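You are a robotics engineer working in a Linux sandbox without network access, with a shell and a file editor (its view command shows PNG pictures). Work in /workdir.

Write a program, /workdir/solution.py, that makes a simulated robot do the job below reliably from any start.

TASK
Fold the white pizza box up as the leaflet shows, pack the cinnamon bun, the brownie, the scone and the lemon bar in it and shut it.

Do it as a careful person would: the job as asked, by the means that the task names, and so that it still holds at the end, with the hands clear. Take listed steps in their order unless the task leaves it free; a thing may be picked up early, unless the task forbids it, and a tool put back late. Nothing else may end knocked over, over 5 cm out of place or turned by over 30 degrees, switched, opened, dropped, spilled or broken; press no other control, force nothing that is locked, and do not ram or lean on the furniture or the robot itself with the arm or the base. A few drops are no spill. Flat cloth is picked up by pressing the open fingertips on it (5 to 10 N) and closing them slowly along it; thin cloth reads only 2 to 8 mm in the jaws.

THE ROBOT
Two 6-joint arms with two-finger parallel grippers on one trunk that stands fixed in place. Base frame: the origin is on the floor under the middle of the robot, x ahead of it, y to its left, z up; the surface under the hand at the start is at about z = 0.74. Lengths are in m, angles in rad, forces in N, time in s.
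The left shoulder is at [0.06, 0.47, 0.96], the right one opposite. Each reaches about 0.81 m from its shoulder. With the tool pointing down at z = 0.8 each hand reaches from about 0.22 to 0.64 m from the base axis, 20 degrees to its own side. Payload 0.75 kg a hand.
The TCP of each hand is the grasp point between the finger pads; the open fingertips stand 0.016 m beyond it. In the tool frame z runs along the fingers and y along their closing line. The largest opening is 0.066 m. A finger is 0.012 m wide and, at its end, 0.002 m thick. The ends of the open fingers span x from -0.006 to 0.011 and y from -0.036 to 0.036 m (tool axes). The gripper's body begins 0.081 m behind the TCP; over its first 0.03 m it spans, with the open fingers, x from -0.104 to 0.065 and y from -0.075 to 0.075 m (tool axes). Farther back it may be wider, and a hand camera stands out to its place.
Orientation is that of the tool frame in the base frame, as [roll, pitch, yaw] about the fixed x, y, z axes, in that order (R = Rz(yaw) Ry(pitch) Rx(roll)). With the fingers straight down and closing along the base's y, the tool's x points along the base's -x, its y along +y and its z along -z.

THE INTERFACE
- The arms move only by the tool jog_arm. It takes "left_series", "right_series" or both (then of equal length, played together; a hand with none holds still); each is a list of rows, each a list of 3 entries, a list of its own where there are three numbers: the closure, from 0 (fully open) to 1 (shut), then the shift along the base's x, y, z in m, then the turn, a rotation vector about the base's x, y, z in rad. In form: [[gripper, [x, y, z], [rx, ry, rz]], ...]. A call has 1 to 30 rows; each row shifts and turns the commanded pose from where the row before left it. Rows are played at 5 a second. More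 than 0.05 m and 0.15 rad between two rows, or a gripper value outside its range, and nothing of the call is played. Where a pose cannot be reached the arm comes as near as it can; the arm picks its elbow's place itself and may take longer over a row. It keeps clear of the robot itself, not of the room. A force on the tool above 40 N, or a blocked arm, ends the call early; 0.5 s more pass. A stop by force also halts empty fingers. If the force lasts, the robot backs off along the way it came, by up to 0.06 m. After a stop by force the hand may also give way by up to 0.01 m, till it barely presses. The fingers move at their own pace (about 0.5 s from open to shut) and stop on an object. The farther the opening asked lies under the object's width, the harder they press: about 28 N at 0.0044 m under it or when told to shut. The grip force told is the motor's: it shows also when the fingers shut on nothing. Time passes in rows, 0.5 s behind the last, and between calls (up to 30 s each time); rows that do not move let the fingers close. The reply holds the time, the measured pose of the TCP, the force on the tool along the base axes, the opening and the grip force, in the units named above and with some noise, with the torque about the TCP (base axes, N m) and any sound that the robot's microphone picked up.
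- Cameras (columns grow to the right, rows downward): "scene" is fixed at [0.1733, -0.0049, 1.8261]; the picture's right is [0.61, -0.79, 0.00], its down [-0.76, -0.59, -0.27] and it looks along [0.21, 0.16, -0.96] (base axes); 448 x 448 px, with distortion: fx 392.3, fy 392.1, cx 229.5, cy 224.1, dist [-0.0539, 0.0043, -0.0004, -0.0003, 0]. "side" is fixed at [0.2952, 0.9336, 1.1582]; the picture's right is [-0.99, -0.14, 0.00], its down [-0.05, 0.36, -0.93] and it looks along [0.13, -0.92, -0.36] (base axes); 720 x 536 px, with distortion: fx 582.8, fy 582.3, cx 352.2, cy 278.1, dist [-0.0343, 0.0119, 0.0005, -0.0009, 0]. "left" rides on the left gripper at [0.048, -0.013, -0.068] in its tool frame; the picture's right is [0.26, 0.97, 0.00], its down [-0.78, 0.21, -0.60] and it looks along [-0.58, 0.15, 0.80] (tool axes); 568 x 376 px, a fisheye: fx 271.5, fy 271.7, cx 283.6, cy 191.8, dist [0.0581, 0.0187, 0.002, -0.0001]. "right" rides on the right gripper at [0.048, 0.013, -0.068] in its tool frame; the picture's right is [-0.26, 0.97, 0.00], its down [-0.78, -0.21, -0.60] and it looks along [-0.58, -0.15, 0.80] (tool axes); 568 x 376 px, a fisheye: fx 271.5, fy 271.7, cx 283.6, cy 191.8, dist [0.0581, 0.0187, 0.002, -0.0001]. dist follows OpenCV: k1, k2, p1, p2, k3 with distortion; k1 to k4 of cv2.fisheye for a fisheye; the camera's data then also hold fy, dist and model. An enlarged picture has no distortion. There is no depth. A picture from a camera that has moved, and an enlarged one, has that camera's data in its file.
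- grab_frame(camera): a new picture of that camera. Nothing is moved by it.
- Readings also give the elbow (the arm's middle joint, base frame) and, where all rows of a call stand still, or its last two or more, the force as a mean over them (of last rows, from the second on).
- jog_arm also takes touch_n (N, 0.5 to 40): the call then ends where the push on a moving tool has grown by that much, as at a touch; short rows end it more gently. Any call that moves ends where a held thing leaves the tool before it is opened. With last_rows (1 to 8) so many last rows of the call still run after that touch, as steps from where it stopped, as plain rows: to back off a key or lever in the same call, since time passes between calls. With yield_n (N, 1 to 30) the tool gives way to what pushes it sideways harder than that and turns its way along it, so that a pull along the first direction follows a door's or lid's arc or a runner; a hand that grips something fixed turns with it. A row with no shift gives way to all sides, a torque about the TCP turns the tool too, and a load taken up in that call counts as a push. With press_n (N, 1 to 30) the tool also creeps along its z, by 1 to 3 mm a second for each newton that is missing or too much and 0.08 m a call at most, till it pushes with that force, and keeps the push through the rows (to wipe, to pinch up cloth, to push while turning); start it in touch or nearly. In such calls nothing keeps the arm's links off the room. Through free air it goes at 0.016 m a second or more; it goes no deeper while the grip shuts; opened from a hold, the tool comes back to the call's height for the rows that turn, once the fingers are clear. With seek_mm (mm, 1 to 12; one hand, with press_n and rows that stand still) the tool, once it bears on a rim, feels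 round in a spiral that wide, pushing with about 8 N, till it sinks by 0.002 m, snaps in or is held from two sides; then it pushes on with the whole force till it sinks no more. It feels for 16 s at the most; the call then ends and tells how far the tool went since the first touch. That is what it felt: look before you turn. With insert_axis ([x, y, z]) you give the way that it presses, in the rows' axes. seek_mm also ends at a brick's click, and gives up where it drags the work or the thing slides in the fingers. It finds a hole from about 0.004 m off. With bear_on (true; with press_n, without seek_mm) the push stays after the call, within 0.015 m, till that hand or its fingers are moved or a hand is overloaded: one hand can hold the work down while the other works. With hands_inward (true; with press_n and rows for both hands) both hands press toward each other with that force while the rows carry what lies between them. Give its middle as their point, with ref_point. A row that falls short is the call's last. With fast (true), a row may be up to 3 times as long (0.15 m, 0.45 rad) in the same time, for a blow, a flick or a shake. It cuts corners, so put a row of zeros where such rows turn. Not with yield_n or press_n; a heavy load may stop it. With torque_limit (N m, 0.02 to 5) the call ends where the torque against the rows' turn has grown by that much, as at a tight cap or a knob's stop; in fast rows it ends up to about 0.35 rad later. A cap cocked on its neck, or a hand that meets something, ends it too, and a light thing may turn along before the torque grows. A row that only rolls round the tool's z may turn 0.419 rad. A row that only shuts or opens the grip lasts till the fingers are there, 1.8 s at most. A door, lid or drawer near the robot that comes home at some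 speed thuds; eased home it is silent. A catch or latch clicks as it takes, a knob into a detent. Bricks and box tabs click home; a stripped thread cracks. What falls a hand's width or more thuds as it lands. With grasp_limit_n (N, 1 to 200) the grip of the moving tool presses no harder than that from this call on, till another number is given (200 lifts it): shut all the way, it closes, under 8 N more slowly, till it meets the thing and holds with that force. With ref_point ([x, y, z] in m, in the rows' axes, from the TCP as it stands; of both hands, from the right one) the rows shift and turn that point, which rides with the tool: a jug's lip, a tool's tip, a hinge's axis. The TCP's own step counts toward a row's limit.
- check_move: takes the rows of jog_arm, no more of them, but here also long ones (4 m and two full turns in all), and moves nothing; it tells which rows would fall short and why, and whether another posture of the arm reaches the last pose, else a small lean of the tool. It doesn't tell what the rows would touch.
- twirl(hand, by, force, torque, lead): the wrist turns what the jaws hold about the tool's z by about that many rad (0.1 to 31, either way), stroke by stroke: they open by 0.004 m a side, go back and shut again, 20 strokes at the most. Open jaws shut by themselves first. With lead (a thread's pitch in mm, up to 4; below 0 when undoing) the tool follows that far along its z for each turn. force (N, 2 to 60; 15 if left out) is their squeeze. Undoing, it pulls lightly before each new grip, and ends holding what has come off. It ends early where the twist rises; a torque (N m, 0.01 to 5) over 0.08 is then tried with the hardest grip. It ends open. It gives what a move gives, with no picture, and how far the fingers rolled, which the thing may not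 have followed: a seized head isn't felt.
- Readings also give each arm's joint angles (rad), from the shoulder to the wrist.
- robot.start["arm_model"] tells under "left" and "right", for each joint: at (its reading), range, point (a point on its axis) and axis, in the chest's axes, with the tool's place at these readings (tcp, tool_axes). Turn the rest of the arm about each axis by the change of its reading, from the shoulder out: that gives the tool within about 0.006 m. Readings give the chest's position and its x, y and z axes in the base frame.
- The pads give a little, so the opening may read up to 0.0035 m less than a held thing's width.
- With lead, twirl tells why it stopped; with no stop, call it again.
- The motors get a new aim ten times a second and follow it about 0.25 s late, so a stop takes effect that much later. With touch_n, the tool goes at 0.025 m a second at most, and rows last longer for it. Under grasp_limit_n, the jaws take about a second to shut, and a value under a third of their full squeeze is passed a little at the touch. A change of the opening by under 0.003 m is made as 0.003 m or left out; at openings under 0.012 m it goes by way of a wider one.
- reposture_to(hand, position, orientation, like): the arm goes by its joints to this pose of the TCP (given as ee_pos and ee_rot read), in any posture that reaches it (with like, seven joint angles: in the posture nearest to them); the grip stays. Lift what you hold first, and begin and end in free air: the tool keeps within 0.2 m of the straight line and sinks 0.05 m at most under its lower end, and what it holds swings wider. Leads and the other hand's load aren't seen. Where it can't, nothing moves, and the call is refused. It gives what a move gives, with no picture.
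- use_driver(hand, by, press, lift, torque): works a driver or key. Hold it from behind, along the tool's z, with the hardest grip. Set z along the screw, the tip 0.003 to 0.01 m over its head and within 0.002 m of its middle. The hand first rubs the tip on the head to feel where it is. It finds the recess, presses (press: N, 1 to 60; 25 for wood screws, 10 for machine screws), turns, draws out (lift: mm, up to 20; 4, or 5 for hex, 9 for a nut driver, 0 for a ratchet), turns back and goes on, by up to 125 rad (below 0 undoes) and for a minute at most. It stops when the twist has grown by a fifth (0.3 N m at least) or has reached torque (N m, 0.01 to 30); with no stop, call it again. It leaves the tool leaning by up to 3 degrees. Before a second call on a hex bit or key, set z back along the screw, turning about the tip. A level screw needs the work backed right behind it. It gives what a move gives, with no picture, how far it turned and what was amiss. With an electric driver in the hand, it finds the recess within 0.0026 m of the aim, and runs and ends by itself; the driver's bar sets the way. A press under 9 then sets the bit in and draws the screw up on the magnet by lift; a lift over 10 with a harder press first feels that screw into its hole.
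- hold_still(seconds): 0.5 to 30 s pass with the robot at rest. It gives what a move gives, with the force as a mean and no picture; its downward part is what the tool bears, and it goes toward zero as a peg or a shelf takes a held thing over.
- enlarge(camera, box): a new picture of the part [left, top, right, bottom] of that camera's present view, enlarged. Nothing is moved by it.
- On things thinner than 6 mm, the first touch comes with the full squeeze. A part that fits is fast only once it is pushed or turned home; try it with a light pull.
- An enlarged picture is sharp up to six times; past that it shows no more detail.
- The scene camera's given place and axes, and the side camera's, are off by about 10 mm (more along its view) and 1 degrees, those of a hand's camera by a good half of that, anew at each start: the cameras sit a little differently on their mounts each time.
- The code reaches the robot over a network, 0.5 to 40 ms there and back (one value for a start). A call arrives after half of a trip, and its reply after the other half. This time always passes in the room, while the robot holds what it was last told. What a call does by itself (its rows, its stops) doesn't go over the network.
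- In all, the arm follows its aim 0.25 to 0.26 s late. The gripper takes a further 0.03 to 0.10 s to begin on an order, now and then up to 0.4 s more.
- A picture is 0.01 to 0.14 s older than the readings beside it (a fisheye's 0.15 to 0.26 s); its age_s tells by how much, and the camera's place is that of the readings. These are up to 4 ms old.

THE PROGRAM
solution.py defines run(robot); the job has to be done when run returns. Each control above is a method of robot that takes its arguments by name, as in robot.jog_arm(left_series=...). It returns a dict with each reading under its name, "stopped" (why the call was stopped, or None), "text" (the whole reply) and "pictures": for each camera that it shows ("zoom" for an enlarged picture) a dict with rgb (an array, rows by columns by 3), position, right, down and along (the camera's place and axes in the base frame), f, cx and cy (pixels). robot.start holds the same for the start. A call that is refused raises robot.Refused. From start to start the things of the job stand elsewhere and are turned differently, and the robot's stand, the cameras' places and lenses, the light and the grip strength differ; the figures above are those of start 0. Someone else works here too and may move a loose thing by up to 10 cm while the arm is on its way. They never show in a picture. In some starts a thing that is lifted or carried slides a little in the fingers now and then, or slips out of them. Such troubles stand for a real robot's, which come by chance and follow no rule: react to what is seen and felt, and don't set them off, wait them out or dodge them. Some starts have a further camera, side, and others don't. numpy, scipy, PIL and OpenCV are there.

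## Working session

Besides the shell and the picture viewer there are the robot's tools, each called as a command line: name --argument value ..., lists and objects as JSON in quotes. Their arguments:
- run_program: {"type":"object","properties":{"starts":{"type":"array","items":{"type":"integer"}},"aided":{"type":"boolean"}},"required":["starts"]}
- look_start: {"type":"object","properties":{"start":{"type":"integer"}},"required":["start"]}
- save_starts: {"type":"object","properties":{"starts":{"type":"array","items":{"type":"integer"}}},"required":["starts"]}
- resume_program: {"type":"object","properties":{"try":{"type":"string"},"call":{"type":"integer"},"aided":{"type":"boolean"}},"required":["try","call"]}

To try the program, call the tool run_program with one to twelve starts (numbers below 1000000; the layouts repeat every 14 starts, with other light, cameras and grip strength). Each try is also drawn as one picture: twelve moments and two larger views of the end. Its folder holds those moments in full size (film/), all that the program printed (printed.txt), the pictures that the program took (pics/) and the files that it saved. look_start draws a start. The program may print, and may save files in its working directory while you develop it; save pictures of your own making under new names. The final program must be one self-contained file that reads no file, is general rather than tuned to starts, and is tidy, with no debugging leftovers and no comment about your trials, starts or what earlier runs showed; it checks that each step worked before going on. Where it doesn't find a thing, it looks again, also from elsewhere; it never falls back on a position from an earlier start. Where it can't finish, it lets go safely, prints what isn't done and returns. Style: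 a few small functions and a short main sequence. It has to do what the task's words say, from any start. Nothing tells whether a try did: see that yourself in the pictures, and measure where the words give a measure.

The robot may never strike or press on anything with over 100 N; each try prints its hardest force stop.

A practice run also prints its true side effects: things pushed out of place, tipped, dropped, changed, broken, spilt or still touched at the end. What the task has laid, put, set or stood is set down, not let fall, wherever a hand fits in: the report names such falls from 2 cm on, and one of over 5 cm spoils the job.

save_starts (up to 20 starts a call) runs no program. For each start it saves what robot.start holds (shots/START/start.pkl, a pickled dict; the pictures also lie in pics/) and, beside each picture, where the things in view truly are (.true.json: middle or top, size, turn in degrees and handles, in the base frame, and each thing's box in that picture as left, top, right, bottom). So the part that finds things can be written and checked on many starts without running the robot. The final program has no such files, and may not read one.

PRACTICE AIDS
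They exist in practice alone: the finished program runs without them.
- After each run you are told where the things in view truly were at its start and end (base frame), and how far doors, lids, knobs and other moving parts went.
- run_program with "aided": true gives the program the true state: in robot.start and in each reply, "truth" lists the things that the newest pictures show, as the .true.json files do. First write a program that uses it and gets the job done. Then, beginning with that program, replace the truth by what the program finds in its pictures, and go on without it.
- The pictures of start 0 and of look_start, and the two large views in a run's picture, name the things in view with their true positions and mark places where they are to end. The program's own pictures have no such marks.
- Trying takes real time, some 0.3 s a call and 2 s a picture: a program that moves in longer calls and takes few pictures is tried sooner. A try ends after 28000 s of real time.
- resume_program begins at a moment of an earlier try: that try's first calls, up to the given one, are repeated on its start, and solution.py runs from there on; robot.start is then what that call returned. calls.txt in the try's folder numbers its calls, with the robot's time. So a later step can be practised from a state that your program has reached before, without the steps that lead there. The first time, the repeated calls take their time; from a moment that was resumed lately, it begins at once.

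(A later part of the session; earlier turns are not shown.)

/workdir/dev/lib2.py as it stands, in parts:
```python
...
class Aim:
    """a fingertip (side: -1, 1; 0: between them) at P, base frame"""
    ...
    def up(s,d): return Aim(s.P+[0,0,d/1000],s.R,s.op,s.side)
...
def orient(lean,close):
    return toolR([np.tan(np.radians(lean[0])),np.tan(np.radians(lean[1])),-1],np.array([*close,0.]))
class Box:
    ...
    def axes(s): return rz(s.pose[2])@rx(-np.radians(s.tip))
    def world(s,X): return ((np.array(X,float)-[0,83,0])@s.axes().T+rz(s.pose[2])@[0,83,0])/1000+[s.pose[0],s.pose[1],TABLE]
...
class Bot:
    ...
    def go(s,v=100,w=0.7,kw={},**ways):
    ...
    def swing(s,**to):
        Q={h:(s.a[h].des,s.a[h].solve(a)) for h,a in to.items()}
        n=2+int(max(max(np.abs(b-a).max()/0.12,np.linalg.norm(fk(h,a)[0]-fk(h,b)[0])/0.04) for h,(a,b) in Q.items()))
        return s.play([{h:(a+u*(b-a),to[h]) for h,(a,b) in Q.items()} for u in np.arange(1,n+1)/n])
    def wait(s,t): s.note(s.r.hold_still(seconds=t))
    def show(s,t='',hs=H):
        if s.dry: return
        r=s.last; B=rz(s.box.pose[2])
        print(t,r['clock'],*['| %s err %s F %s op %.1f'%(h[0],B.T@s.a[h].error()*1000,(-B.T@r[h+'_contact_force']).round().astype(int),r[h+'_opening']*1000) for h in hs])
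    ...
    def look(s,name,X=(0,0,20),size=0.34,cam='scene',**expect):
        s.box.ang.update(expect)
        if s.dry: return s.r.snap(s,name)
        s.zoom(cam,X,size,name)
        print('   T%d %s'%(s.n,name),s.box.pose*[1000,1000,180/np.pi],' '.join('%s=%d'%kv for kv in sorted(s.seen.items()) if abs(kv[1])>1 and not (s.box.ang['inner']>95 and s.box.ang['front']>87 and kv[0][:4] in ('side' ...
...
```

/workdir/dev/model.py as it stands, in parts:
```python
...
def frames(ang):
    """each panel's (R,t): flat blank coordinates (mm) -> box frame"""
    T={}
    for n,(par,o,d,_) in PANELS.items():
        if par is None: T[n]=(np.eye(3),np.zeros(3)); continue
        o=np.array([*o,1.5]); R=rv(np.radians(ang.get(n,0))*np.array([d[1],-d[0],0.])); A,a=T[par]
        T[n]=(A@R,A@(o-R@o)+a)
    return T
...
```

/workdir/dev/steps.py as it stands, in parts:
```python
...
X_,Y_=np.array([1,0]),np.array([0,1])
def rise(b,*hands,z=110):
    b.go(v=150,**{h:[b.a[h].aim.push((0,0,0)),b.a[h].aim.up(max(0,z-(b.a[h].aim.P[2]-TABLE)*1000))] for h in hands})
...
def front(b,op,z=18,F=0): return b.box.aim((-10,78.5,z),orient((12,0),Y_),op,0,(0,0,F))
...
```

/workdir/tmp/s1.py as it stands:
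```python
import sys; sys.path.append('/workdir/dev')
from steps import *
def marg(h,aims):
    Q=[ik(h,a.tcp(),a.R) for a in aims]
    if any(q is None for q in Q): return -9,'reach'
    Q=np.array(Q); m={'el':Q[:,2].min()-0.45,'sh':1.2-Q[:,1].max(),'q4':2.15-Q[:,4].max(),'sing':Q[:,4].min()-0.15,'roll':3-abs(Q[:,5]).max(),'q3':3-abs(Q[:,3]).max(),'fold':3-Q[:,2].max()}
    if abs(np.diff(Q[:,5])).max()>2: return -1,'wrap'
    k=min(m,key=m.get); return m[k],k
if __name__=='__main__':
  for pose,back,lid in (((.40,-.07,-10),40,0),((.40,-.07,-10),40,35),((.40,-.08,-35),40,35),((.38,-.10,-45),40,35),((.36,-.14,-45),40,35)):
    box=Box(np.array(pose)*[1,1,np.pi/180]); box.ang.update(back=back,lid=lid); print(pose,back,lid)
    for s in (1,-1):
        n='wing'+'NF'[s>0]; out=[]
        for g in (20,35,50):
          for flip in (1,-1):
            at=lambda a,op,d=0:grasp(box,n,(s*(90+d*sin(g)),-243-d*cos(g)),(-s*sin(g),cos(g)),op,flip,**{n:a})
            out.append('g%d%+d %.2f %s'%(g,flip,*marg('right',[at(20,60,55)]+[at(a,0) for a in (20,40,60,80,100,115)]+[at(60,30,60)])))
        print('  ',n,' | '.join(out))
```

View /workdir/tmp/m.png

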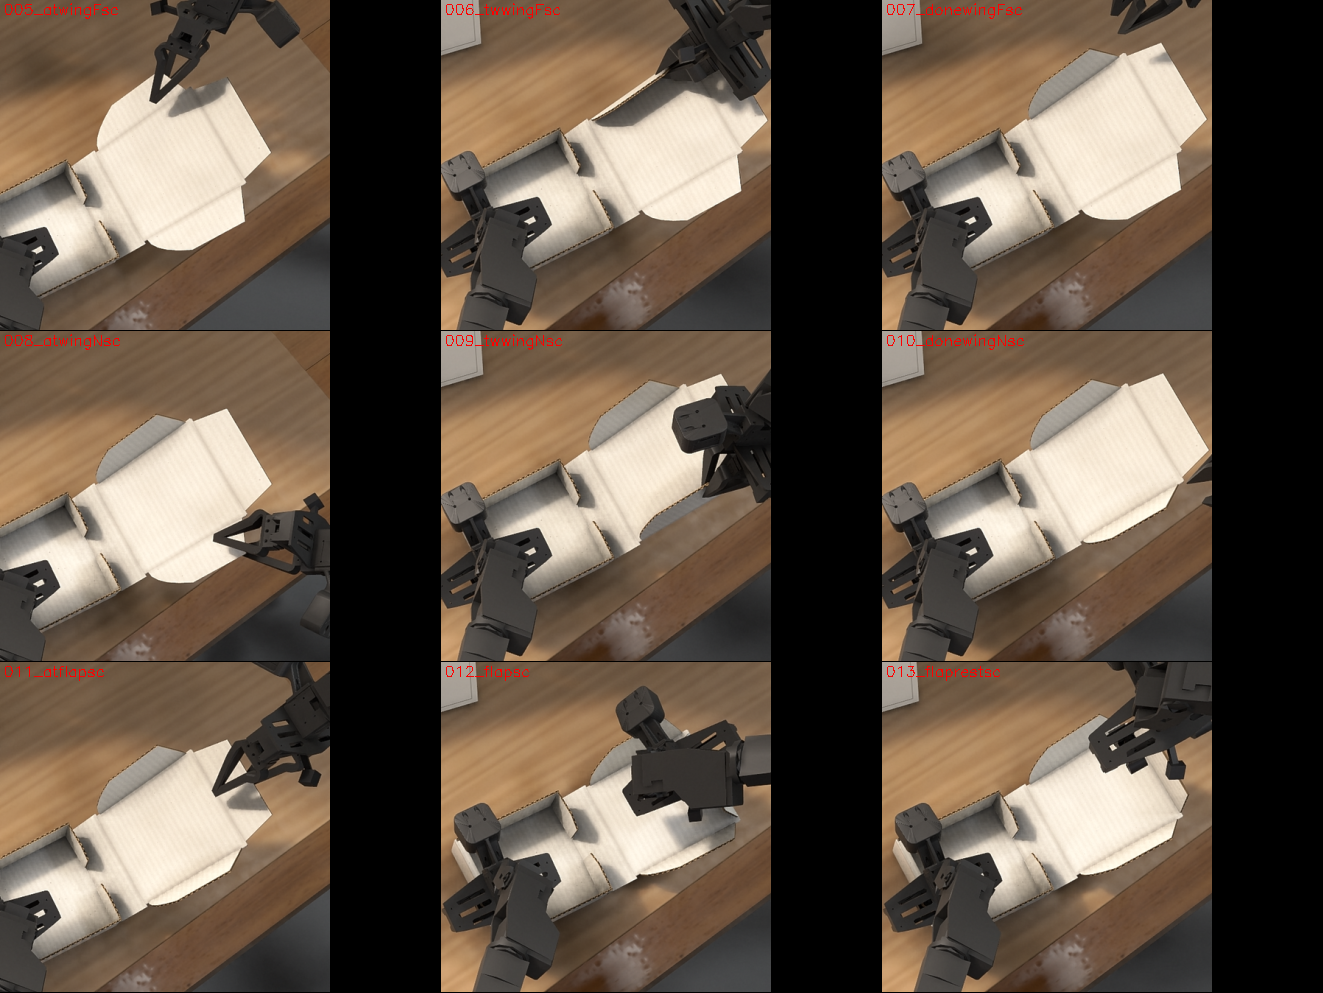

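```bash
cd /workdir; cat >> dev/steps.py <<'E'
def carry(b,goal):
    box=b.box; start=box.pose.copy(); way=[]
    for u in np.linspace(0,1,6): box.pose=start+u*(goal-start); way.append(front(b,0,19))
    b.go(left=way); b.go(left=[front(b,0),front(b,30),front(b,30,80)]); b.look('carried',(0,-80,70),0.45)
def onlid(box,X,s,w,R,op=0,side=0,F=(0,0,0),**ang):
    """s along the lid from its hinge, w off its inner face"""
    A,t=frames({**box.ang,**ang})['lid']; B=box.axes()
    return Aim(box.world(A@[X,-132.4-s,1.5+w]+t),B@R,op/1000,side,B@np.array(F,float))
def squeeze(box,s,X,F=0,down=0,lean=(-12,15),flip=(1,1),**ang):
    R=orient((-42*s,lean[s>0]),X_*flip[s>0])
    return onlid(box,s*X,105,26,R,0,0,(-s*F,0,-down),**ang)
def wingsin(b):
    box=b.box; t0=box.ang['back']
    def both(*way): return {h:[squeeze(box,s,*a,**k) for a,k in way] for h,s in (('left',-1),('right',1))}
    b.swing(**{h:a[0].up(70) for h,a in both(((125,),{})).items()})
    b.go(**both(((125,),{}),((100,),{}))); b.look('beside',(0,-80,70),0.45)
    b.go(v=30,**both(((80,2),{}),((68,6),{}))); b.show('squeezed'); b.look('squeezed',(0,-80,70),0.45,wingN=103,wingF=103)
    b.go(v=60,**both(*[((68,6,1),dict(back=t)) for t in np.linspace(t0,89,5)[1:]])); b.show('upright'); b.look('upright',(0,-40,70),0.45,back=89)
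    b.go(v=50,**both(*[((68,6,2),dict(back=89,lid=t)) for t in (10,20,30)])); b.show('l30'); b.look('l30',(0,-20,70),0.45,lid=30)
    b.go(v=50,**both(*[((68,6,2),dict(back=89,lid=t)) for t in (40,50,60,68)])); b.wait(3); b.show('l68'); b.look('l68',(0,0,70),0.35,lid=68)
    b.go(v=50,**both(((80,),dict(back=89,lid=68)),((110,),dict(back=89,lid=68)))); rise(b,*H,z=150); b.look('let',(0,0,70),0.35,wingN=88,wingF=88)
E
cat > tmp/s3.py <<'E'
from s1 import *
for pose in ((.40,-.07,-10),(.40,-.07,-25),(.40,-.08,-35),(.38,-.12,-35),(.36,-.16,-45)):
    box=Box(np.array(pose)*[1,1,np.pi/180]); print(pose)
    for h,s in (('left',-1),('right',1)):
        out=[]
        for l in ((-25,-12,0) if s<0 else (0,15,30)):
          for f in (1,-1):
            A=[squeeze(box,s,X,lean=(l,l),flip=(f,f),back=t,lid=u) for X,t,u in ((125,31,0),(68,31,0),(68,60,0),(68,89,0),(68,89,35),(68,89,68),(110,89,68))]
            out.append('%d%+d %.2f %s'%(l,f,*marg(h,A)))
        print('  ',h,' | '.join(out))
E
cd tmp; python3 s3.py
```

```text
(0.4, -0.07, -10)
   left -25+1 -9.00 reach | -25-1 -9.00 reach | -12+1 -9.00 reach | -12-1 -9.00 reach | 0+1 -9.00 reach | 0-1 -9.00 reach
   right 0+1 -9.00 reach | 0-1 -9.00 reach | 15+1 -9.00 reach | 15-1 -9.00 reach | 30+1 -9.00 reach | 30-1 -9.00 reach
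(0.4, -0.07, -25)
   left -25+1 -0.02 sing | -25-1 -1.00 wrap | -12+1 -9.00 reach | -12-1 -9.00 reach | 0+1 -9.00 reach | 0-1 -9.00 reach
   right 0+1 -9.00 reach | 0-1 -9.00 reach | 15+1 -9.00 reach | 15-1 -9.00 reach | 30+1 0.08 sh | 30-1 0.05 sh
(0.4, -0.08, -35)
   left -25+1 -1.00 wrap | -25-1 -1.00 wrap | -12+1 0.04 sing | -12-1 -1.00 wrap | 0+1 0.02 el | 0-1 -1.00 wrap
   right 0+1 -9.00 reach | 0-1 -9.00 reach | 15+1 0.12 sh | 15-1 0.09 sh | 30+1 0.28 sh | 30-1 0.27 sh
(0.38, -0.12, -35)
   left -25+1 -1.00 wrap | -25-1 -1.00 wrap | -12+1 -9.00 reach | -12-1 -9.00 reach | 0+1 -9.00 reach | 0-1 -9.00 reach
   right 0+1 0.11 sh | 0-1 0.07 sh | 15+1 0.28 sh | 15-1 0.25 sh | 30+1 0.39 sh | 30-1 0.38 sh
(0.36, -0.16, -45)
   left -25+1 -0.05 sing | -25-1 -0.04 sing | -12+1 -0.15 el | -12-1 -0.01 sing | 0+1 -9.00 reach | 0-1 -9.00 reach
   right 0+1 0.39 sh | 0-1 0.37 sh | 15+1 0.49 sh | 15-1 0.48 sh | 30+1 0.48 fold | 30-1 0.50 fold
```

```bash
cd /workdir; ls dev tmp | head -80; wc -l dev/*.py; cat dev/lib2.py
```

```text
dev:
__pycache__
an1.py
an2.py
an3.py
an4.py
an5.py
an6.py
blank.py
cam.py
clear.py
dry.py
geom0.py
geom1.py
kin.py
lib0.py
lib1.py
lib2.py
model.py
mont.py
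plot.py
steps.py
tops.py
trueposes.npy

tmp:
cal.pkl
d.pkl
d1.py
d2.py
m.png
m2.png
p.sh
s1.py
s2.py
s3.py
   20 dev/an1.py
   43 dev/an2.py
   46 dev/an3.py
   36 dev/an4.py
   21 dev/an5.py
   17 dev/an6.py
   33 dev/blank.py
   37 dev/cam.py
   68 dev/clear.py
   24 dev/dry.py
   27 dev/geom0.py
   18 dev/geom1.py
   35 dev/kin.py
   48 dev/lib0.py
  111 dev/lib1.py
  157 dev/lib2.py
   31 dev/model.py
   10 dev/mont.py
   10 dev/plot.py
  169 dev/steps.py
   17 dev/tops.py
  978 total
import numpy as np, cv2, pickle, time, re
from scipy.optimize import least_squares
from kin import *
from cam import *
from model import *
np.set_printoptions(linewidth=200,suppress=True,precision=1)
H=('left','right')
FRIC=np.array([3,14,11,4,3,7])*1e-3; KJ=np.array([80,220,200,65,100,30.]); SAG=np.array([0,2.7,2.5,15,11,0])*1e-3
CAL1={'left':([-19.2,10.6,-9.9,66.1,-52.0,-25.4],[-11.5,-3.7,-1.2,1.9,-5.9,-0.8]),'right':([-19.3,5.2,1.8,49.3,22.8,-8.5],[3.6,-0.8,-4.3,2.7,-12.2,-0.8])}
class Unreachable(Exception): pass
def grav(h,q):
    p,R,P,A=chain(h,q); e,w=P[2],P[3]; t=np.zeros(6)
    for c,u,m in zip([(SH[h]+e)/2,(e+w)/2,w+R[:,2]*0.1-R[:,0]*0.02],[2,4,6],[0.8,0.9,0.85]): t[:u]+=np.cross(A[:u],c-P[:u])[:,2]*m*9.81
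    return t
def tipof(op,side=0): return np.array([0.004,side*op/2,0.016])
class Aim:
    """a fingertip (side: -1, 1; 0: between them) at P, base frame"""
    def __init__(s,P,R,op,side=0,F=(0,0,0)): s.P,s.R,s.op,s.side,s.F=np.array(P,float),R,op,side,np.array(F,float)
    def tcp(s): return s.P-s.R@tipof(s.op,s.side)
    def toward(s,o,u):
        return Aim(s.P+u*(o.P-s.P),rv(u*lg(o.R@s.R.T))@s.R,s.op+u*(o.op-s.op),s.side+u*(o.side-s.side),s.F+u*(o.F-s.F))
    def up(s,d): return Aim(s.P+[0,0,d/1000],s.R,s.op,s.side)
    def push(s,F): return Aim(s.P,s.R,s.op,s.side,F)
def orient(lean,close):
    return toolR([np.tan(np.radians(lean[0])),np.tan(np.radians(lean[1])),-1],np.array([*close,0.]))
class Box:
    tip=0.
    def __init__(s,pose): s.pose=np.array(pose,float); s.ang={n:0. for n in PANELS}
    def axes(s): return rz(s.pose[2])@rx(-np.radians(s.tip))
    def world(s,X): return ((np.array(X,float)-[0,83,0])@s.axes().T+rz(s.pose[2])@[0,83,0])/1000+[s.pose[0],s.pose[1],TABLE]
    def aim(s,X,R,op=0,side=0,F=(0,0,0)):
        B=s.axes(); drop=5.5*abs(R[2,0])+1.5*abs(R[2,1])
        return Aim(s.world(np.array(X)+[0,0,drop]),B@R,op/1000,side,rz(s.pose[2])@np.array(F,float))
class Arm:
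    def __init__(s,h,r):
        s.h=h; s.off=np.array(CAL1[h][0])/1e3; s.base=np.array(CAL1[h][1])/1e3
        s.base[2]+={'left':0.001,'right':0.003}[h]
        s.q=joints(r,h); s.dir=np.zeros(6); s.reset(pose(r,h),r[h+'_opening'])
    def reset(s,cmd,op):
        s.cmd=cmd; s.des=s.q.copy(); s.sent=s.q.copy(); p,R=s.true(); s.aim=Aim(p+R@tipof(op),R,op)
    def true(s,q=None):
        p,R=fk(s.h,(s.q if q is None else q)+s.off); B=rv(s.base[3:])
        return SH[s.h]+B@(p-SH[s.h])+s.base[:3],B@R
    def solve(s,a):
        B=rv(s.base[3:]); q=ik(s.h,SH[s.h]+B.T@(a.tcp()-s.base[:3]-SH[s.h]),B.T@a.R)
        if q is None or (q-s.off<LO).any() or (q-s.off>HI).any() or q[2]-s.off[2]<0.42: raise Unreachable('%s hand, %s %s'%(s.h,a.P*1000,q if q is None else q.round(2).tolist()))
        return q-s.off
    def command(s,q,a):
        want=q+jac(s.h,q).T@np.r_[a.F,np.cross(a.R@tipof(a.op,a.side),a.F)]/KJ
        s.dir=np.clip(s.dir+(want-s.sent)/0.001,-1,1); s.sent=want; s.des=q; s.aim=a
        return fk(s.h,want+FRIC*s.dir+SAG*grav(s.h,q))
    def guess(s,r):
        return fk(s.h,s.q+SAG*grav(s.h,s.q)-jac(s.h,s.q).T@np.r_[r[s.h+'_contact_force'],r[s.h+'_torque']]/KJ)
    def error(s):
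        p,R=s.true(); return p+R@tipof(s.aim.op,s.aim.side)-s.aim.P
class Bot:
    def __init__(s,robot,resume=None,calls=0):
        s.r=robot; s.last=robot.start; s.n=0; s.calls=0; s.dry=type(robot).__name__=='Dry'
        if resume: s.a,s.fixed,s.box,s.calls=pickle.load(open(resume,'rb'))
        else:
            s.a={h:Arm(h,s.last) for h in H}; s.fixed={c:robot.start['pictures'].get(c) for c in ('scene','side')}; s.box=Box([0.3897,0.0061,0])
        s.L,s.R=s.a['left'],s.a['right']
    def mark(s,name):
        if not s.dry: pickle.dump((s.a,s.fixed,s.box,s.calls),open(name+'.state','wb')); print('MARK',name,'call',s.calls)
    def note(s,r):
        s.last=r; s.calls+=1
        for h,a in s.a.items(): a.q=joints(r,h)
        for l in r['text'].split('\n'):
            if l and not l.startswith(('clock','left_','right_','chest','left joints','right joints','stops so far')): print('  >>',r['clock'],l[:150])
        return r
    def sync(s,h,q):
        p,R=fk(h,q)
        s.note(s.r.reposture_to(hand=h,position=p.tolist(),orientation=Rot.from_matrix(R).as_euler('xyz').tolist(),like=np.insert(q*SG[h],2,0).tolist()))
        s.a[h].reset((p,R),s.a[h].aim.op)
    def play(s,steps,**kw):
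        poses={h:[] for h in steps[0]}
        for st in steps:
            for h,(q,a) in st.items(): poses[h].append((*s.a[h].command(q,a),a.op))
            if s.dry: s.r.see(s)
        while True:
            rows={h:[] for h in poses}; at={h:s.a[h].cmd for h in poses}; index=[]
            for k in range(len(next(iter(poses.values())))):
                mv={h:(P[k][0]-at[h][0],lg(P[k][1]@at[h][1].T)) for h,P in poses.items()}
                n=1+int(max(max(np.linalg.norm(d)/0.049,np.linalg.norm(t)/0.147) for d,t in mv.values()))
                if len(index)+n>30: break
                index+=[k]*n; at={h:P[k][:2] for h,P in poses.items()}
                for h,(d,t) in mv.items(): rows[h]+=[[float(np.clip(1-poses[h][k][2]/0.066,0,1)),(d/n).tolist(),(t/n).tolist()]]*n
            for h in poses: s.a[h].cmd=at[h]
            r=s.note(s.r.jog_arm(**{h+'_series':x for h,x in rows.items()},**kw))
            poses_left=index[-1]+1
            if r['stopped']:
                if 'left the tool' not in r['stopped']:
                    for h,a in s.a.items(): a.reset(a.guess(r),a.aim.op)
                    return r['stopped']
                poses_left=index[int(re.search(r'stopped in row (\d+)',r['text'])[1])-1]
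                for h,a in s.a.items():
                    poses.setdefault(h,[(*a.cmd,a.aim.op)]*len(next(iter(poses.values())))); a.cmd=a.guess(r)
            poses={h:P[poses_left:] for h,P in poses.items()}
            if not next(iter(poses.values())): return None
    def go(s,v=100,w=0.7,kw={},**ways):
        steps=[]; at={h:s.a[h].aim for h in ways}
        for k in range(max(map(len,ways.values()))):
            to={h:x[min(k,len(x)-1)] for h,x in ways.items()}
            n=int(np.ceil(max(max(np.linalg.norm(b.tcp()-at[h].tcp())*5000/v,np.linalg.norm(lg(b.R@at[h].R.T))*5/w,abs(b.op-at[h].op)/0.022,np.linalg.norm(b.F-at[h].F)/5,0.5) for h,b in to.items())))
            for u in np.arange(1,n+1)/n:
                mid={h:at[h].toward(b,u) for h,b in to.items()}
                steps.append({h:(s.a[h].solve(a),a) for h,a in mid.items()})
            at=to
        return s.play(steps,**kw)
    def swing(s,**to):
        Q={h:(s.a[h].des,s.a[h].solve(a)) for h,a in to.items()}
        n=2+int(max(max(np.abs(b-a).max()/0.12,np.linalg.norm(fk(h,a)[0]-fk(h,b)[0])/0.04) for h,(a,b) in Q.items()))
        return s.play([{h:(a+u*(b-a),to[h]) for h,(a,b) in Q.items()} for u in np.arange(1,n+1)/n])
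    def wait(s,t): s.note(s.r.hold_still(seconds=t))
    def show(s,t='',hs=H):
        if s.dry: return
        r=s.last; B=rz(s.box.pose[2])
        print(t,r['clock'],*['| %s err %s F %s op %.1f'%(h[0],B.T@s.a[h].error()*1000,(-B.T@r[h+'_contact_force']).round().astype(int),r[h+'_opening']*1000) for h in hs])
    def pic(s,cam,name='',box=None):
        r=s.r.enlarge(camera=cam,box=[int(b) for b in box]) if box is not None else s.r.grab_frame(camera=cam)
        p=r['pictures']['zoom' if box is not None else cam]; s.calls+=1
        s.n+=1; name='%03d_%s%s'%(s.n,name,cam[:2])
        cv2.imwrite('z'+name+'.png',p['rgb'][:,:,::-1])
        s.absorb(r.get('truth') or [])
        pickle.dump(dict(p=p,cam=cam,q={h:a.q for h,a in s.a.items()},op={h:s.last[h+'_opening'] for h in H},truth=r.get('truth'),pose=s.box.pose,ang=s.box.ang),open(name+'.pkl','wb'))
        return p
    def absorb(s,T):
        obs={}; s.seen={}; box=s.box; yaw=None
        for t in T:
            n=NAMES.get(t['name'][16:])
            if n: box.ang[n]=t['now']; obs[n]=t['centre']; s.seen[n]=t['now']
            elif t['name']=='white pizza box': obs['floor']=t['centre']; s.tilt=t['tilt']; yaw=t['yaw']
        if not obs: return
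        free=[n for n in ('back','lid') if n not in obs and set(obs)&{'lid','flap','wingN','wingF'}]
        y0=box.pose[2]+(0 if yaw is None else (np.radians(yaw-180)-box.pose[2]+np.pi)%(2*np.pi)-np.pi)
        x0=np.r_[box.pose[:2],y0,box.tip,[box.ang[n] for n in free]]; locked=box.ang['inner']>85
        def res(x):
            box.pose=x[:3]; box.tip=x[3]*locked; box.ang.update(zip(free,x[4:])); F=frames(box.ang); e=[]
            for n in obs:
                if n=='floor' or PANELS[n][0] in obs or PANELS[n][0] in ('floor','back','lid'):
                    P=np.array(PANELS[n][3]); e+=list((box.world(F[n][0]@np.r_[(P.min(0)+P.max(0))/2,1.5]+F[n][1])-obs[n])[:2+locked])
            return np.r_[e,(x-x0)*np.r_[[0.001 if yaw else 1]*2,0.08,1e-6 if yaw else 1e-2,[1e-5]*len(free)]]
        res(least_squares(res,x0,loss='soft_l1',f_scale=0.0005,x_scale=np.r_[.01,.01,.1,10,[10]*len(free)]).x)
        for n in free: s.seen['~'+n]=box.ang[n]
    def zoom(s,cam,X,size,name=''):
        if s.dry: return
        p=s.fixed[cam]; hh,ww=p['rgb'].shape[:2]; X=s.box.world(X)
        u,v=project(p,X); a=min(size*p['f']/np.linalg.norm(X-p['position'])/2,ww/2); b=a*hh/ww
        u=np.clip(u,a,ww-a); v=np.clip(v,b,hh-b)
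        return s.pic(cam,name,[u-a,v-b,u+a,v+b])
    def look(s,name,X=(0,0,20),size=0.34,cam='scene',**expect):
        s.box.ang.update(expect)
        if s.dry: return s.r.snap(s,name)
        s.zoom(cam,X,size,name)
        print('   T%d %s'%(s.n,name),s.box.pose*[1000,1000,180/np.pi],' '.join('%s=%d'%kv for kv in sorted(s.seen.items()) if abs(kv[1])>1 and not (s.box.ang['inner']>95 and s.box.ang['front']>87 and kv[0][:4] in ('side','fron','inne','rim','earN','earF') and 86<kv[1]+9*(kv[0]=='rim')-9*(kv[0]=='inner')<92)),'tip %d'%s.box.tip if abs(s.box.tip)>1 else '')
    def park(s):
        for h in H: s.sync(h,np.array([0.5*(1 if h=='right' else -1),-0.1,1.7,0,1.3,0]))
```

```bash
cd /workdir; cat dev/steps.py; cat solution.py
```

```text
from lib2 import *
sin=lambda d:np.sin(np.radians(d)); cos=lambda d:np.cos(np.radians(d))
X_,Y_=np.array([1,0]),np.array([0,1])
def rise(b,*hands,z=110):
    b.go(v=150,**{h:[b.a[h].aim.push((0,0,0)),b.a[h].aim.up(max(0,z-(b.a[h].aim.P[2]-TABLE)*1000))] for h in hands})
def slide(b,goal):
    box=b.box; L,R=orient((0,-25),X_),orient((0,10),X_)
    at=lambda z,F:dict(left=box.aim((0,160,z),L,50,0,(0,0,F)),right=box.aim((0,-100,z),R,50,0,(0,0,F)))
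    b.swing(**at(60,0)); b.go(**{h:[a,at(3,-10)[h]] for h,a in at(3,0).items()})
    start=box.pose.copy(); way=[]
    for u in np.linspace(0,1,6):
        box.pose=start+u*(goal-start); w=at(3,-10); way.append(w)
        for a in w.values(): a.F[:2]=4*unit(goal[:2]-start[:2])
    b.go(v=60,**{h:[w[h] for w in way]+[at(3,0)[h]] for h in H}); b.show('slid')
    rise(b,*H,z=60); b.look('slid')
def side(b,s):
    box=b.box; n='side'+'NF'[s>0]
    hold=lambda z,*F:box.aim((22 if s<0 else -17,45 if s<0 else 30,z),orient((0,-40),X_),50 if s<0 else 44,0,*F)
    R=orient((7,0) if s<0 else (-7,0),X_)
    def tip(u,z,Y,op=66,out=0,up=0): return box.aim((s*(76.6+u),Y,z),R,op,s,(s*out,0,up))
    def arc(t,r,Y,op,N,T): return tip(r*cos(t)+1.5*sin(t),r*sin(t),Y,op,-N*cos(t)-T*sin(t),T*cos(t)-N*sin(t))
    Y=0 if s<0 else -20
    b.go(v=150,left=[hold(65)],right=[tip(57,65,Y)])
    b.go(left=[hold(3),hold(3,(0,0,-19))],right=[tip(57,8,Y),tip(56,0,Y,up=-5)],v=70); b.show('down')
    b.go(v=30,left=[hold(3,(5*s,0,-19))],right=[tip(51,0,Y,out=-12,up=-6)]); b.show('in')
    b.go(v=20,right=[tip(51,0,Y,out=-12)]+[arc(t,50,Y,66,12,5) for t in (6,14,22)]); b.show('up')
    lag=0 if b.dry else np.clip(-1000*b.R.error()[2],0,14)
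    b.go(v=20,right=[arc(t,50,Y,66,12,5+lag*0.4) for t in (28,35)]); b.show('up'); b.look('up'+n,**{n:35})
    b.go(v=60,left=[hold(3,(0,0,-19))],right=[tip(46,28,Y),tip(62,26,Y),tip(60,2,Y)]); b.look('rest'+n,**{n:14})
    R=orient((5,10) if s<0 else (-7,12),X_)
    b.go(v=40,left=[hold(3,(3*s,0,-19))],right=[tip(48,2,Y,50,-7),tip(42,12,Y,50,-8,1),tip(34,22,Y,45,-8,1),tip(23,30,Y,40,-8,1)]+[arc(t,38,Y,op,0,6) for t,op in ((75,35),(90,30),(105,30),(120,30),(135,25),(152 if s<0 else 158,20))])
    b.wait(5); b.show('over'); b.look('over'+n,**{n:150})
    b.go(v=80,left=[hold(3,(0,0,-15))],right=[arc(t,r,Y,op,0,0) for t,r,op in ((130,38,25),(110,38,25),(90,40,45),(75,42,50))]+[tip(12,70,Y,50)])
    rise(b,'left',z=65); b.look('done'+n,**{n:88})
def ear(b,s,t):
    box=b.box; n='ear'+'NF'[s>0]+'bf'[t>0]; h=H[t<0]; R=orient((-3*s,-28 if t>0 else 8),X_)
    tip=lambda u,v,z,op,side,F=(0,0):box.aim((s*(76.6-u),t*(78.2+v),z),R,op,side,(-s*F[0],t*F[1],0))
    go=lambda v,*way:b.go(v=v,**{h:list(way)})
    go(150,tip(-32,45,68,50,s)); go(80,tip(-32,45,20,50,s),tip(-22,45,9,38,s))
    if t>0: R=orient((0,-30),X_)
    go(40,*[tip(46*sin(a)-2,46*cos(a)+7*sin(a),9,25,s,(3*cos(a),-3*sin(a))) for a in (0,20,40,60,80,100)])
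    b.wait(2); b.show('A',[h]); b.look('A'+n,**{n:110})
    R=orient((0,-28 if t>0 else 5),X_)
    go(100,tip(46,25,12,25,s),tip(40,40,68,25,s),tip(38,58,68,64,-s),tip(38,50,16,64,-s)); b.look('B'+n,**{n:60})
    if t>0: R=orient((0,-30),X_)
    go(50,tip(40,20,16,64,-s),tip(40,0,16,64,-s,(0,-3)),tip(38,-18,16,58,-s,(0,-3)),tip(33,-30,16,45,-s,(0,-2)),tip(22,-36,16,23,-s))
    b.wait(4); b.show('pinch',[h]); b.look('pin'+n,**{n:145})
    go(80,tip(38,-20,16,60,-s),tip(40,10,20,62,-s),tip(40,20,68,62,-s)); b.look('done'+n,**{n:88})
def backears(b):
    hold=lambda z,*F:b.box.aim((0,30,z),orient((0,-40),X_),55,0,*F)
    b.go(v=150,left=[hold(65),hold(10)]); b.go(left=[hold(3,(0,0,-18))])
    for s in (1,-1): ear(b,s,-1)
    rise(b,'left',z=70); b.go(v=150,left=[b.box.aim((0,130,80),orient((0,-30),X_),40)])
def rhold(b,z,F=(0,0,0),X=0): return b.box.aim((X,-16,z),orient((0,15),X_),46,0,F)
def seat(b):
    rise(b,'right',z=15); b.go(v=100,right=[rhold(b,12),rhold(b,3,(0,0,-18))])
def frontears(b):
    b.go(v=150,right=[rhold(b,70),rhold(b,10)]); shift(b,(0,80))
    for s in (1,-1): ear(b,s,1); b.mark('ear%d'%s)
def tilt(b,t):
    box=b.box; hold,lift=H[::t]; n='front' if t>0 else 'back'
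    press=lambda z,F=0:box.aim((0,t*112,z),orient((0,-32 if t>0 else 22),X_),50,0,(0,0,F))
    def wall(a,op,z=26,F=0):
        X=-76.6-z*cos(box.ang['sideN'])
        return box.aim((X,t*(81.6-106*cos(a)+z*sin(a)),106*sin(a)+z*cos(a)),orient((6,t*(12-a/3)),X_),op,0,(0,0,F))
    b.go(v=150,**{hold:[press(80),press(10),press(3,-14)],lift:[wall(0,40,75),wall(0,40)]})
    b.go(**{lift:[wall(0,0)]*2},kw=dict(grasp_limit_n=12)); b.show('grip')
    b.go(v=60,**{lift:[wall(a,0,F=2) for a in (8,16,24,34)]}); b.wait(2); b.show('tilt'); b.look('tilt'+n,(0,0,40),**{n:34})
    b.go(v=60,**{lift:[wall(a,0) for a in (24,15)]}); rise(b,hold,z=80)
    b.go(v=60,**{lift:[wall(8,0),wall(1,0),wall(1,30),wall(0,30,75)]}); b.look('rest'+n,**{n:14})
def raisefront(b):
    box=b.box; R=orient((0,-25),Y_)
    def tip(Y,z,op=55,F=(0,0)): return box.aim((-20,Y,z),R,op,1,(0,*F))
    def arc(t,r,N,T,op=55): return tip(81.6+r*cos(t)+1.5*sin(t),r*sin(t),op,(-N*cos(t)-T*sin(t),T*cos(t)-N*sin(t)))
    b.go(v=150,right=[rhold(b,75),rhold(b,10),rhold(b,3,(0,0,-18))],left=[tip(205,80),tip(205,10),tip(200,3)])
    b.go(v=50,left=[tip(176,4,55,(-2,0))]+[arc(t,r,0,3,55) for t,r in ((15,92),(30,92),(45,90),(60,86),(75,78),(92,68))]); b.wait(3); b.show('90'); b.look('90front',(0,60,20),front=90)
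    b.go(v=80,left=[arc(t,r,0,0,55) for t,r in ((70,85),(50,100),(42,125))]+[tip(200,130,20)]); b.look('51front',(0,60,20),front=51)
def shift(b,d):
    b.go(right=[rhold(b,3,(0,0,-10))]); b.box.pose[:2]+=np.array(d)/1000; F=np.r_[7*unit(d),-10]
    a=b.R.aim; b.go(v=60,right=[a.push(F),rhold(b,3,F),rhold(b,3,(0,0,-10))]); b.show('shift'); b.look('shift',(0,60,20)); seat(b)
def roll(b):
    box=b.box; X=-20
    def tip(Y,z,lean,op,F=(0,0)): return box.aim((X,Y,z),orient((8,-lean),Y_),op,-1,(0,*F))
    b.go(v=100,left=[tip(175,120,27,50),tip(165,62,27,50)])
    b.go(v=50,left=[tip(150,62,27,50),tip(120,80,27,50,(-1,0)),tip(84,92,27,50,(-2,0)),tip(62,88,25,55,(-2,-2)),tip(46,78,24,58,(-1,-4)),tip(36,66,22,60,(0,-5))])
    b.show('horiz'); b.look('horiz',(0,60,20),front=90,rim=60,inner=20)
    b.wait(3); b.go(v=30,left=[tip(54,77,25,50,(1,-3))])
    b.go(v=30,left=[tip(54,60,25,44,(0,-5))]); b.show('down'); b.look('down',(0,60,20))
    b.go(v=30,left=[tip(53,45,15,37,(1,-7))]); b.show('down'); b.look('down',(0,60,20),rim=80,inner=30)
    b.go(v=80,right=[rhold(b,3)]+[box.aim((0,Y,z),orient((0,a),X_),46) for Y,z,a in ((-18,25,27),(-30,62,30),(-90,100,20))])
    b.go(v=30,left=[tip(58,34,8,28,(1,-6))]); b.show('down'); b.look('down',(0,60,20))
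    b.mark('wrapped')
    click(b)
def click(b):
    box=b.box; X=-20
    def tip(Y,z,lean,op,F=(0,0)): return box.aim((X,Y,z),orient((8,-lean),Y_),op,-1,(0,*F))
    b.go(v=30,left=[tip(59,14,0,27,(0,-3))])
    b.go(v=30,left=[tip(66,12,0,10),tip(74,12,0,0)],kw=dict(grasp_limit_n=200)); b.wait(1); b.show('pinch'); b.look('pinch',(0,60,20),inner=90,rim=90)
    b.go(v=30,left=[tip(78,12,0,0)]*2,kw=dict(grasp_limit_n=9)); b.wait(1); b.show('light'); b.look('light',(0,60,20))
    b.go(v=15,left=[tip(78,4,0,0,(0,-15))]); b.wait(1); b.show('dn'); b.look('dn',(0,60,20))
    b.go(v=60,left=[tip(62,16,0,32),tip(62,75,5,32)]); rise(b,'right',z=80); b.look('rolled',(0,60,20),front=90,rim=80,inner=99,sideN=89,sideF=89)
def need(b,**rng):
    for n,(lo,hi) in rng.items():
        if not b.dry and not lo<=b.box.ang[n]<=hi: raise SystemExit('%s is %.0f'%(n,b.box.ang[n]))
def sides(b):
    for s in (-1,1):
        n='side'+'NF'[s>0]
        for k in range(3):
            side(b,s)
            if b.box.ang[n]>60: break
        need(b,**{n:(65,95)})

def grasp(box,n,G,axis,op,flip=1,F=(0,0,0),z=1.5,**ang):
    """fingertips on both faces of panel n, at the blank's point G, pointing along axis"""
    R,t=frames({**box.ang,**ang})[n]; B=box.axes()
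    return Aim(box.world(R@[*G,z]+t),B@R@toolR([*axis,0],np.array([0,0,flip])),op/1000,0,B@R@np.array(F,float))
def front(b,op,z=18,F=0): return b.box.aim((-10,78.5,z),orient((12,0),Y_),op,0,(0,0,F))
def takefront(b):
    b.go(v=150,left=[front(b,36,75),front(b,36)]); b.go(left=[front(b,0)]*3,kw=dict(grasp_limit_n=200))
def tipto(b,*angles):
    way=[]
    for a in angles: b.box.tip=a; way.append(front(b,0,F=-6))
    return way
def lidlook(b,name,**expect):
    b.look(name,(0,-80,70),0.45,**expect)
def raiselid(b):
    box=b.box; flat=Box(box.pose)
    tip=lambda t,r=205,lean=45:flat.aim((0,-81.6-r*cos(t),r*sin(t)),orient((0,lean),Y_),0)
    b.go(left=tipto(b,8,16),right=[b.R.aim.up(20)]); b.swing(right=tip(20,290,25)); b.go(right=[tip(6,275),tip(6,225),tip(7)]); b.show('under'); b.look('under',(0,-200,40),0.45)
    b.go(left=tipto(b,8,0),right=[tip(14),tip(20)])
    b.go(v=120,right=[tip(t,lean=45-t/6) for t in (30,40,55,70,85,96)]); b.wait(4); b.show('up'); lidlook(b,'lidup',back=90,lid=7)
    b.go(v=120,right=[tip(t,lean=45-t/6) for t in (80,65,50,35,25)]+[tip(25,280,25),tip(50,320,15)]); lidlook(b,'lidrest',back=37,lid=0)
    b.go(left=tipto(b,5,np.clip(46-box.ang['back'],5,25))); lidlook(b,'tipped')
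def wing(b,s):
    box=b.box; n='wing'+'NF'[s>0]; g=30
    at=lambda a,op,d=0:grasp(box,n,(s*(90+d*sin(g)),-243-d*cos(g)),(-s*sin(g),cos(g)),op,-1,**{n:a})
    b.swing(right=at(25,62,65).up(20)); b.go(right=[at(25,62,65),at(20,62)]); b.look('at'+n,(0,-150,100),0.45)
    b.go(right=[at(20,0)]*3); b.show('grip')
    b.go(right=[at(a,0) for a in (40,55,70,85,100,112)]); b.wait(2); b.show('twist'); lidlook(b,'tw'+n,**{n:105})
    b.go(right=[at(a,0) for a in (95,80,62)]+[at(62,30),at(62,30,70)]); lidlook(b,'done'+n,**{n:58})
def flap(b):
    box=b.box; t0=box.ang['back']
    at=lambda op,Y=-296,**ang:grasp(box,'flap',(0,Y),(0,1),op,1,**ang)
    b.swing(right=at(60,-350,flap=15)); b.go(right=[at(60,flap=15)]); b.look('atflap',(0,-150,100),0.45)
    b.go(right=[at(0,flap=15)]*3); b.show('grip')
    for a,t,f in ((box.tip*0.6,t0-5,45),(box.tip*0.3,t0-10,75),(0,t0-12,100),(0,t0-17,116)): b.go(left=tipto(b,a),right=[at(0,back=t,lid=0,flap=f)])
    b.wait(4); b.show('flap'); lidlook(b,'flap',back=t0-17,flap=116)
    b.go(right=[at(0,back=t,lid=0,flap=f) for t,f in ((t0-5,95),(t0+10,75),(t0+20,62))]+[at(40,back=t0+20,lid=0,flap=62),at(40,-350,back=t0+10,lid=0,flap=62)]); lidlook(b,'flaprest',back=t0,lid=0,flap=65)
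def carry(b,goal):
    box=b.box; start=box.pose.copy(); way=[]
    for u in np.linspace(0,1,6): box.pose=start+u*(goal-start); way.append(front(b,0,19))
    b.go(left=way); b.go(left=[front(b,0),front(b,30),front(b,30,80)]); b.look('carried',(0,-80,70),0.45)
def onlid(box,X,s,w,R,op=0,side=0,F=(0,0,0),**ang):
    """s along the lid from its hinge, w off its inner face"""
    A,t=frames({**box.ang,**ang})['lid']; B=box.axes()
    return Aim(box.world(A@[X,-132.4-s,1.5+w]+t),B@R,op/1000,side,B@np.array(F,float))
def squeeze(box,s,X,F=0,down=0,lean=(-12,15),flip=(1,1),**ang):
    R=orient((-42*s,lean[s>0]),X_*flip[s>0])
    return onlid(box,s*X,105,26,R,0,0,(-s*F,0,-down),**ang)
def wingsin(b):
    box=b.box; t0=box.ang['back']
    def both(*way): return {h:[squeeze(box,s,*a,**k) for a,k in way] for h,s in (('left',-1),('right',1))}
    b.swing(**{h:a[0].up(70) for h,a in both(((125,),{})).items()})
    b.go(**both(((125,),{}),((100,),{}))); b.look('beside',(0,-80,70),0.45)
    b.go(v=30,**both(((80,2),{}),((68,6),{}))); b.show('squeezed'); b.look('squeezed',(0,-80,70),0.45,wingN=103,wingF=103)
    b.go(v=60,**both(*[((68,6,1),dict(back=t)) for t in np.linspace(t0,89,5)[1:]])); b.show('upright'); b.look('upright',(0,-40,70),0.45,back=89)
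    b.go(v=50,**both(*[((68,6,2),dict(back=89,lid=t)) for t in (10,20,30)])); b.show('l30'); b.look('l30',(0,-20,70),0.45,lid=30)
    b.go(v=50,**both(*[((68,6,2),dict(back=89,lid=t)) for t in (40,50,60,68)])); b.wait(3); b.show('l68'); b.look('l68',(0,0,70),0.35,lid=68)
    b.go(v=50,**both(((80,),dict(back=89,lid=68)),((110,),dict(back=89,lid=68)))); rise(b,*H,z=150); b.look('let',(0,0,70),0.35,wingN=88,wingF=88)
import sys; sys.path.append('/workdir/dev')
from steps import *
def run(robot):
    b=Bot(robot,'/workdir/runs/041_start1/rolled.state')
    takefront(b); raiselid(b); b.mark('lid')
    wing(b,1); b.mark('wingF'); wing(b,-1); b.mark('wingN'); flap(b); b.mark('flap')
```

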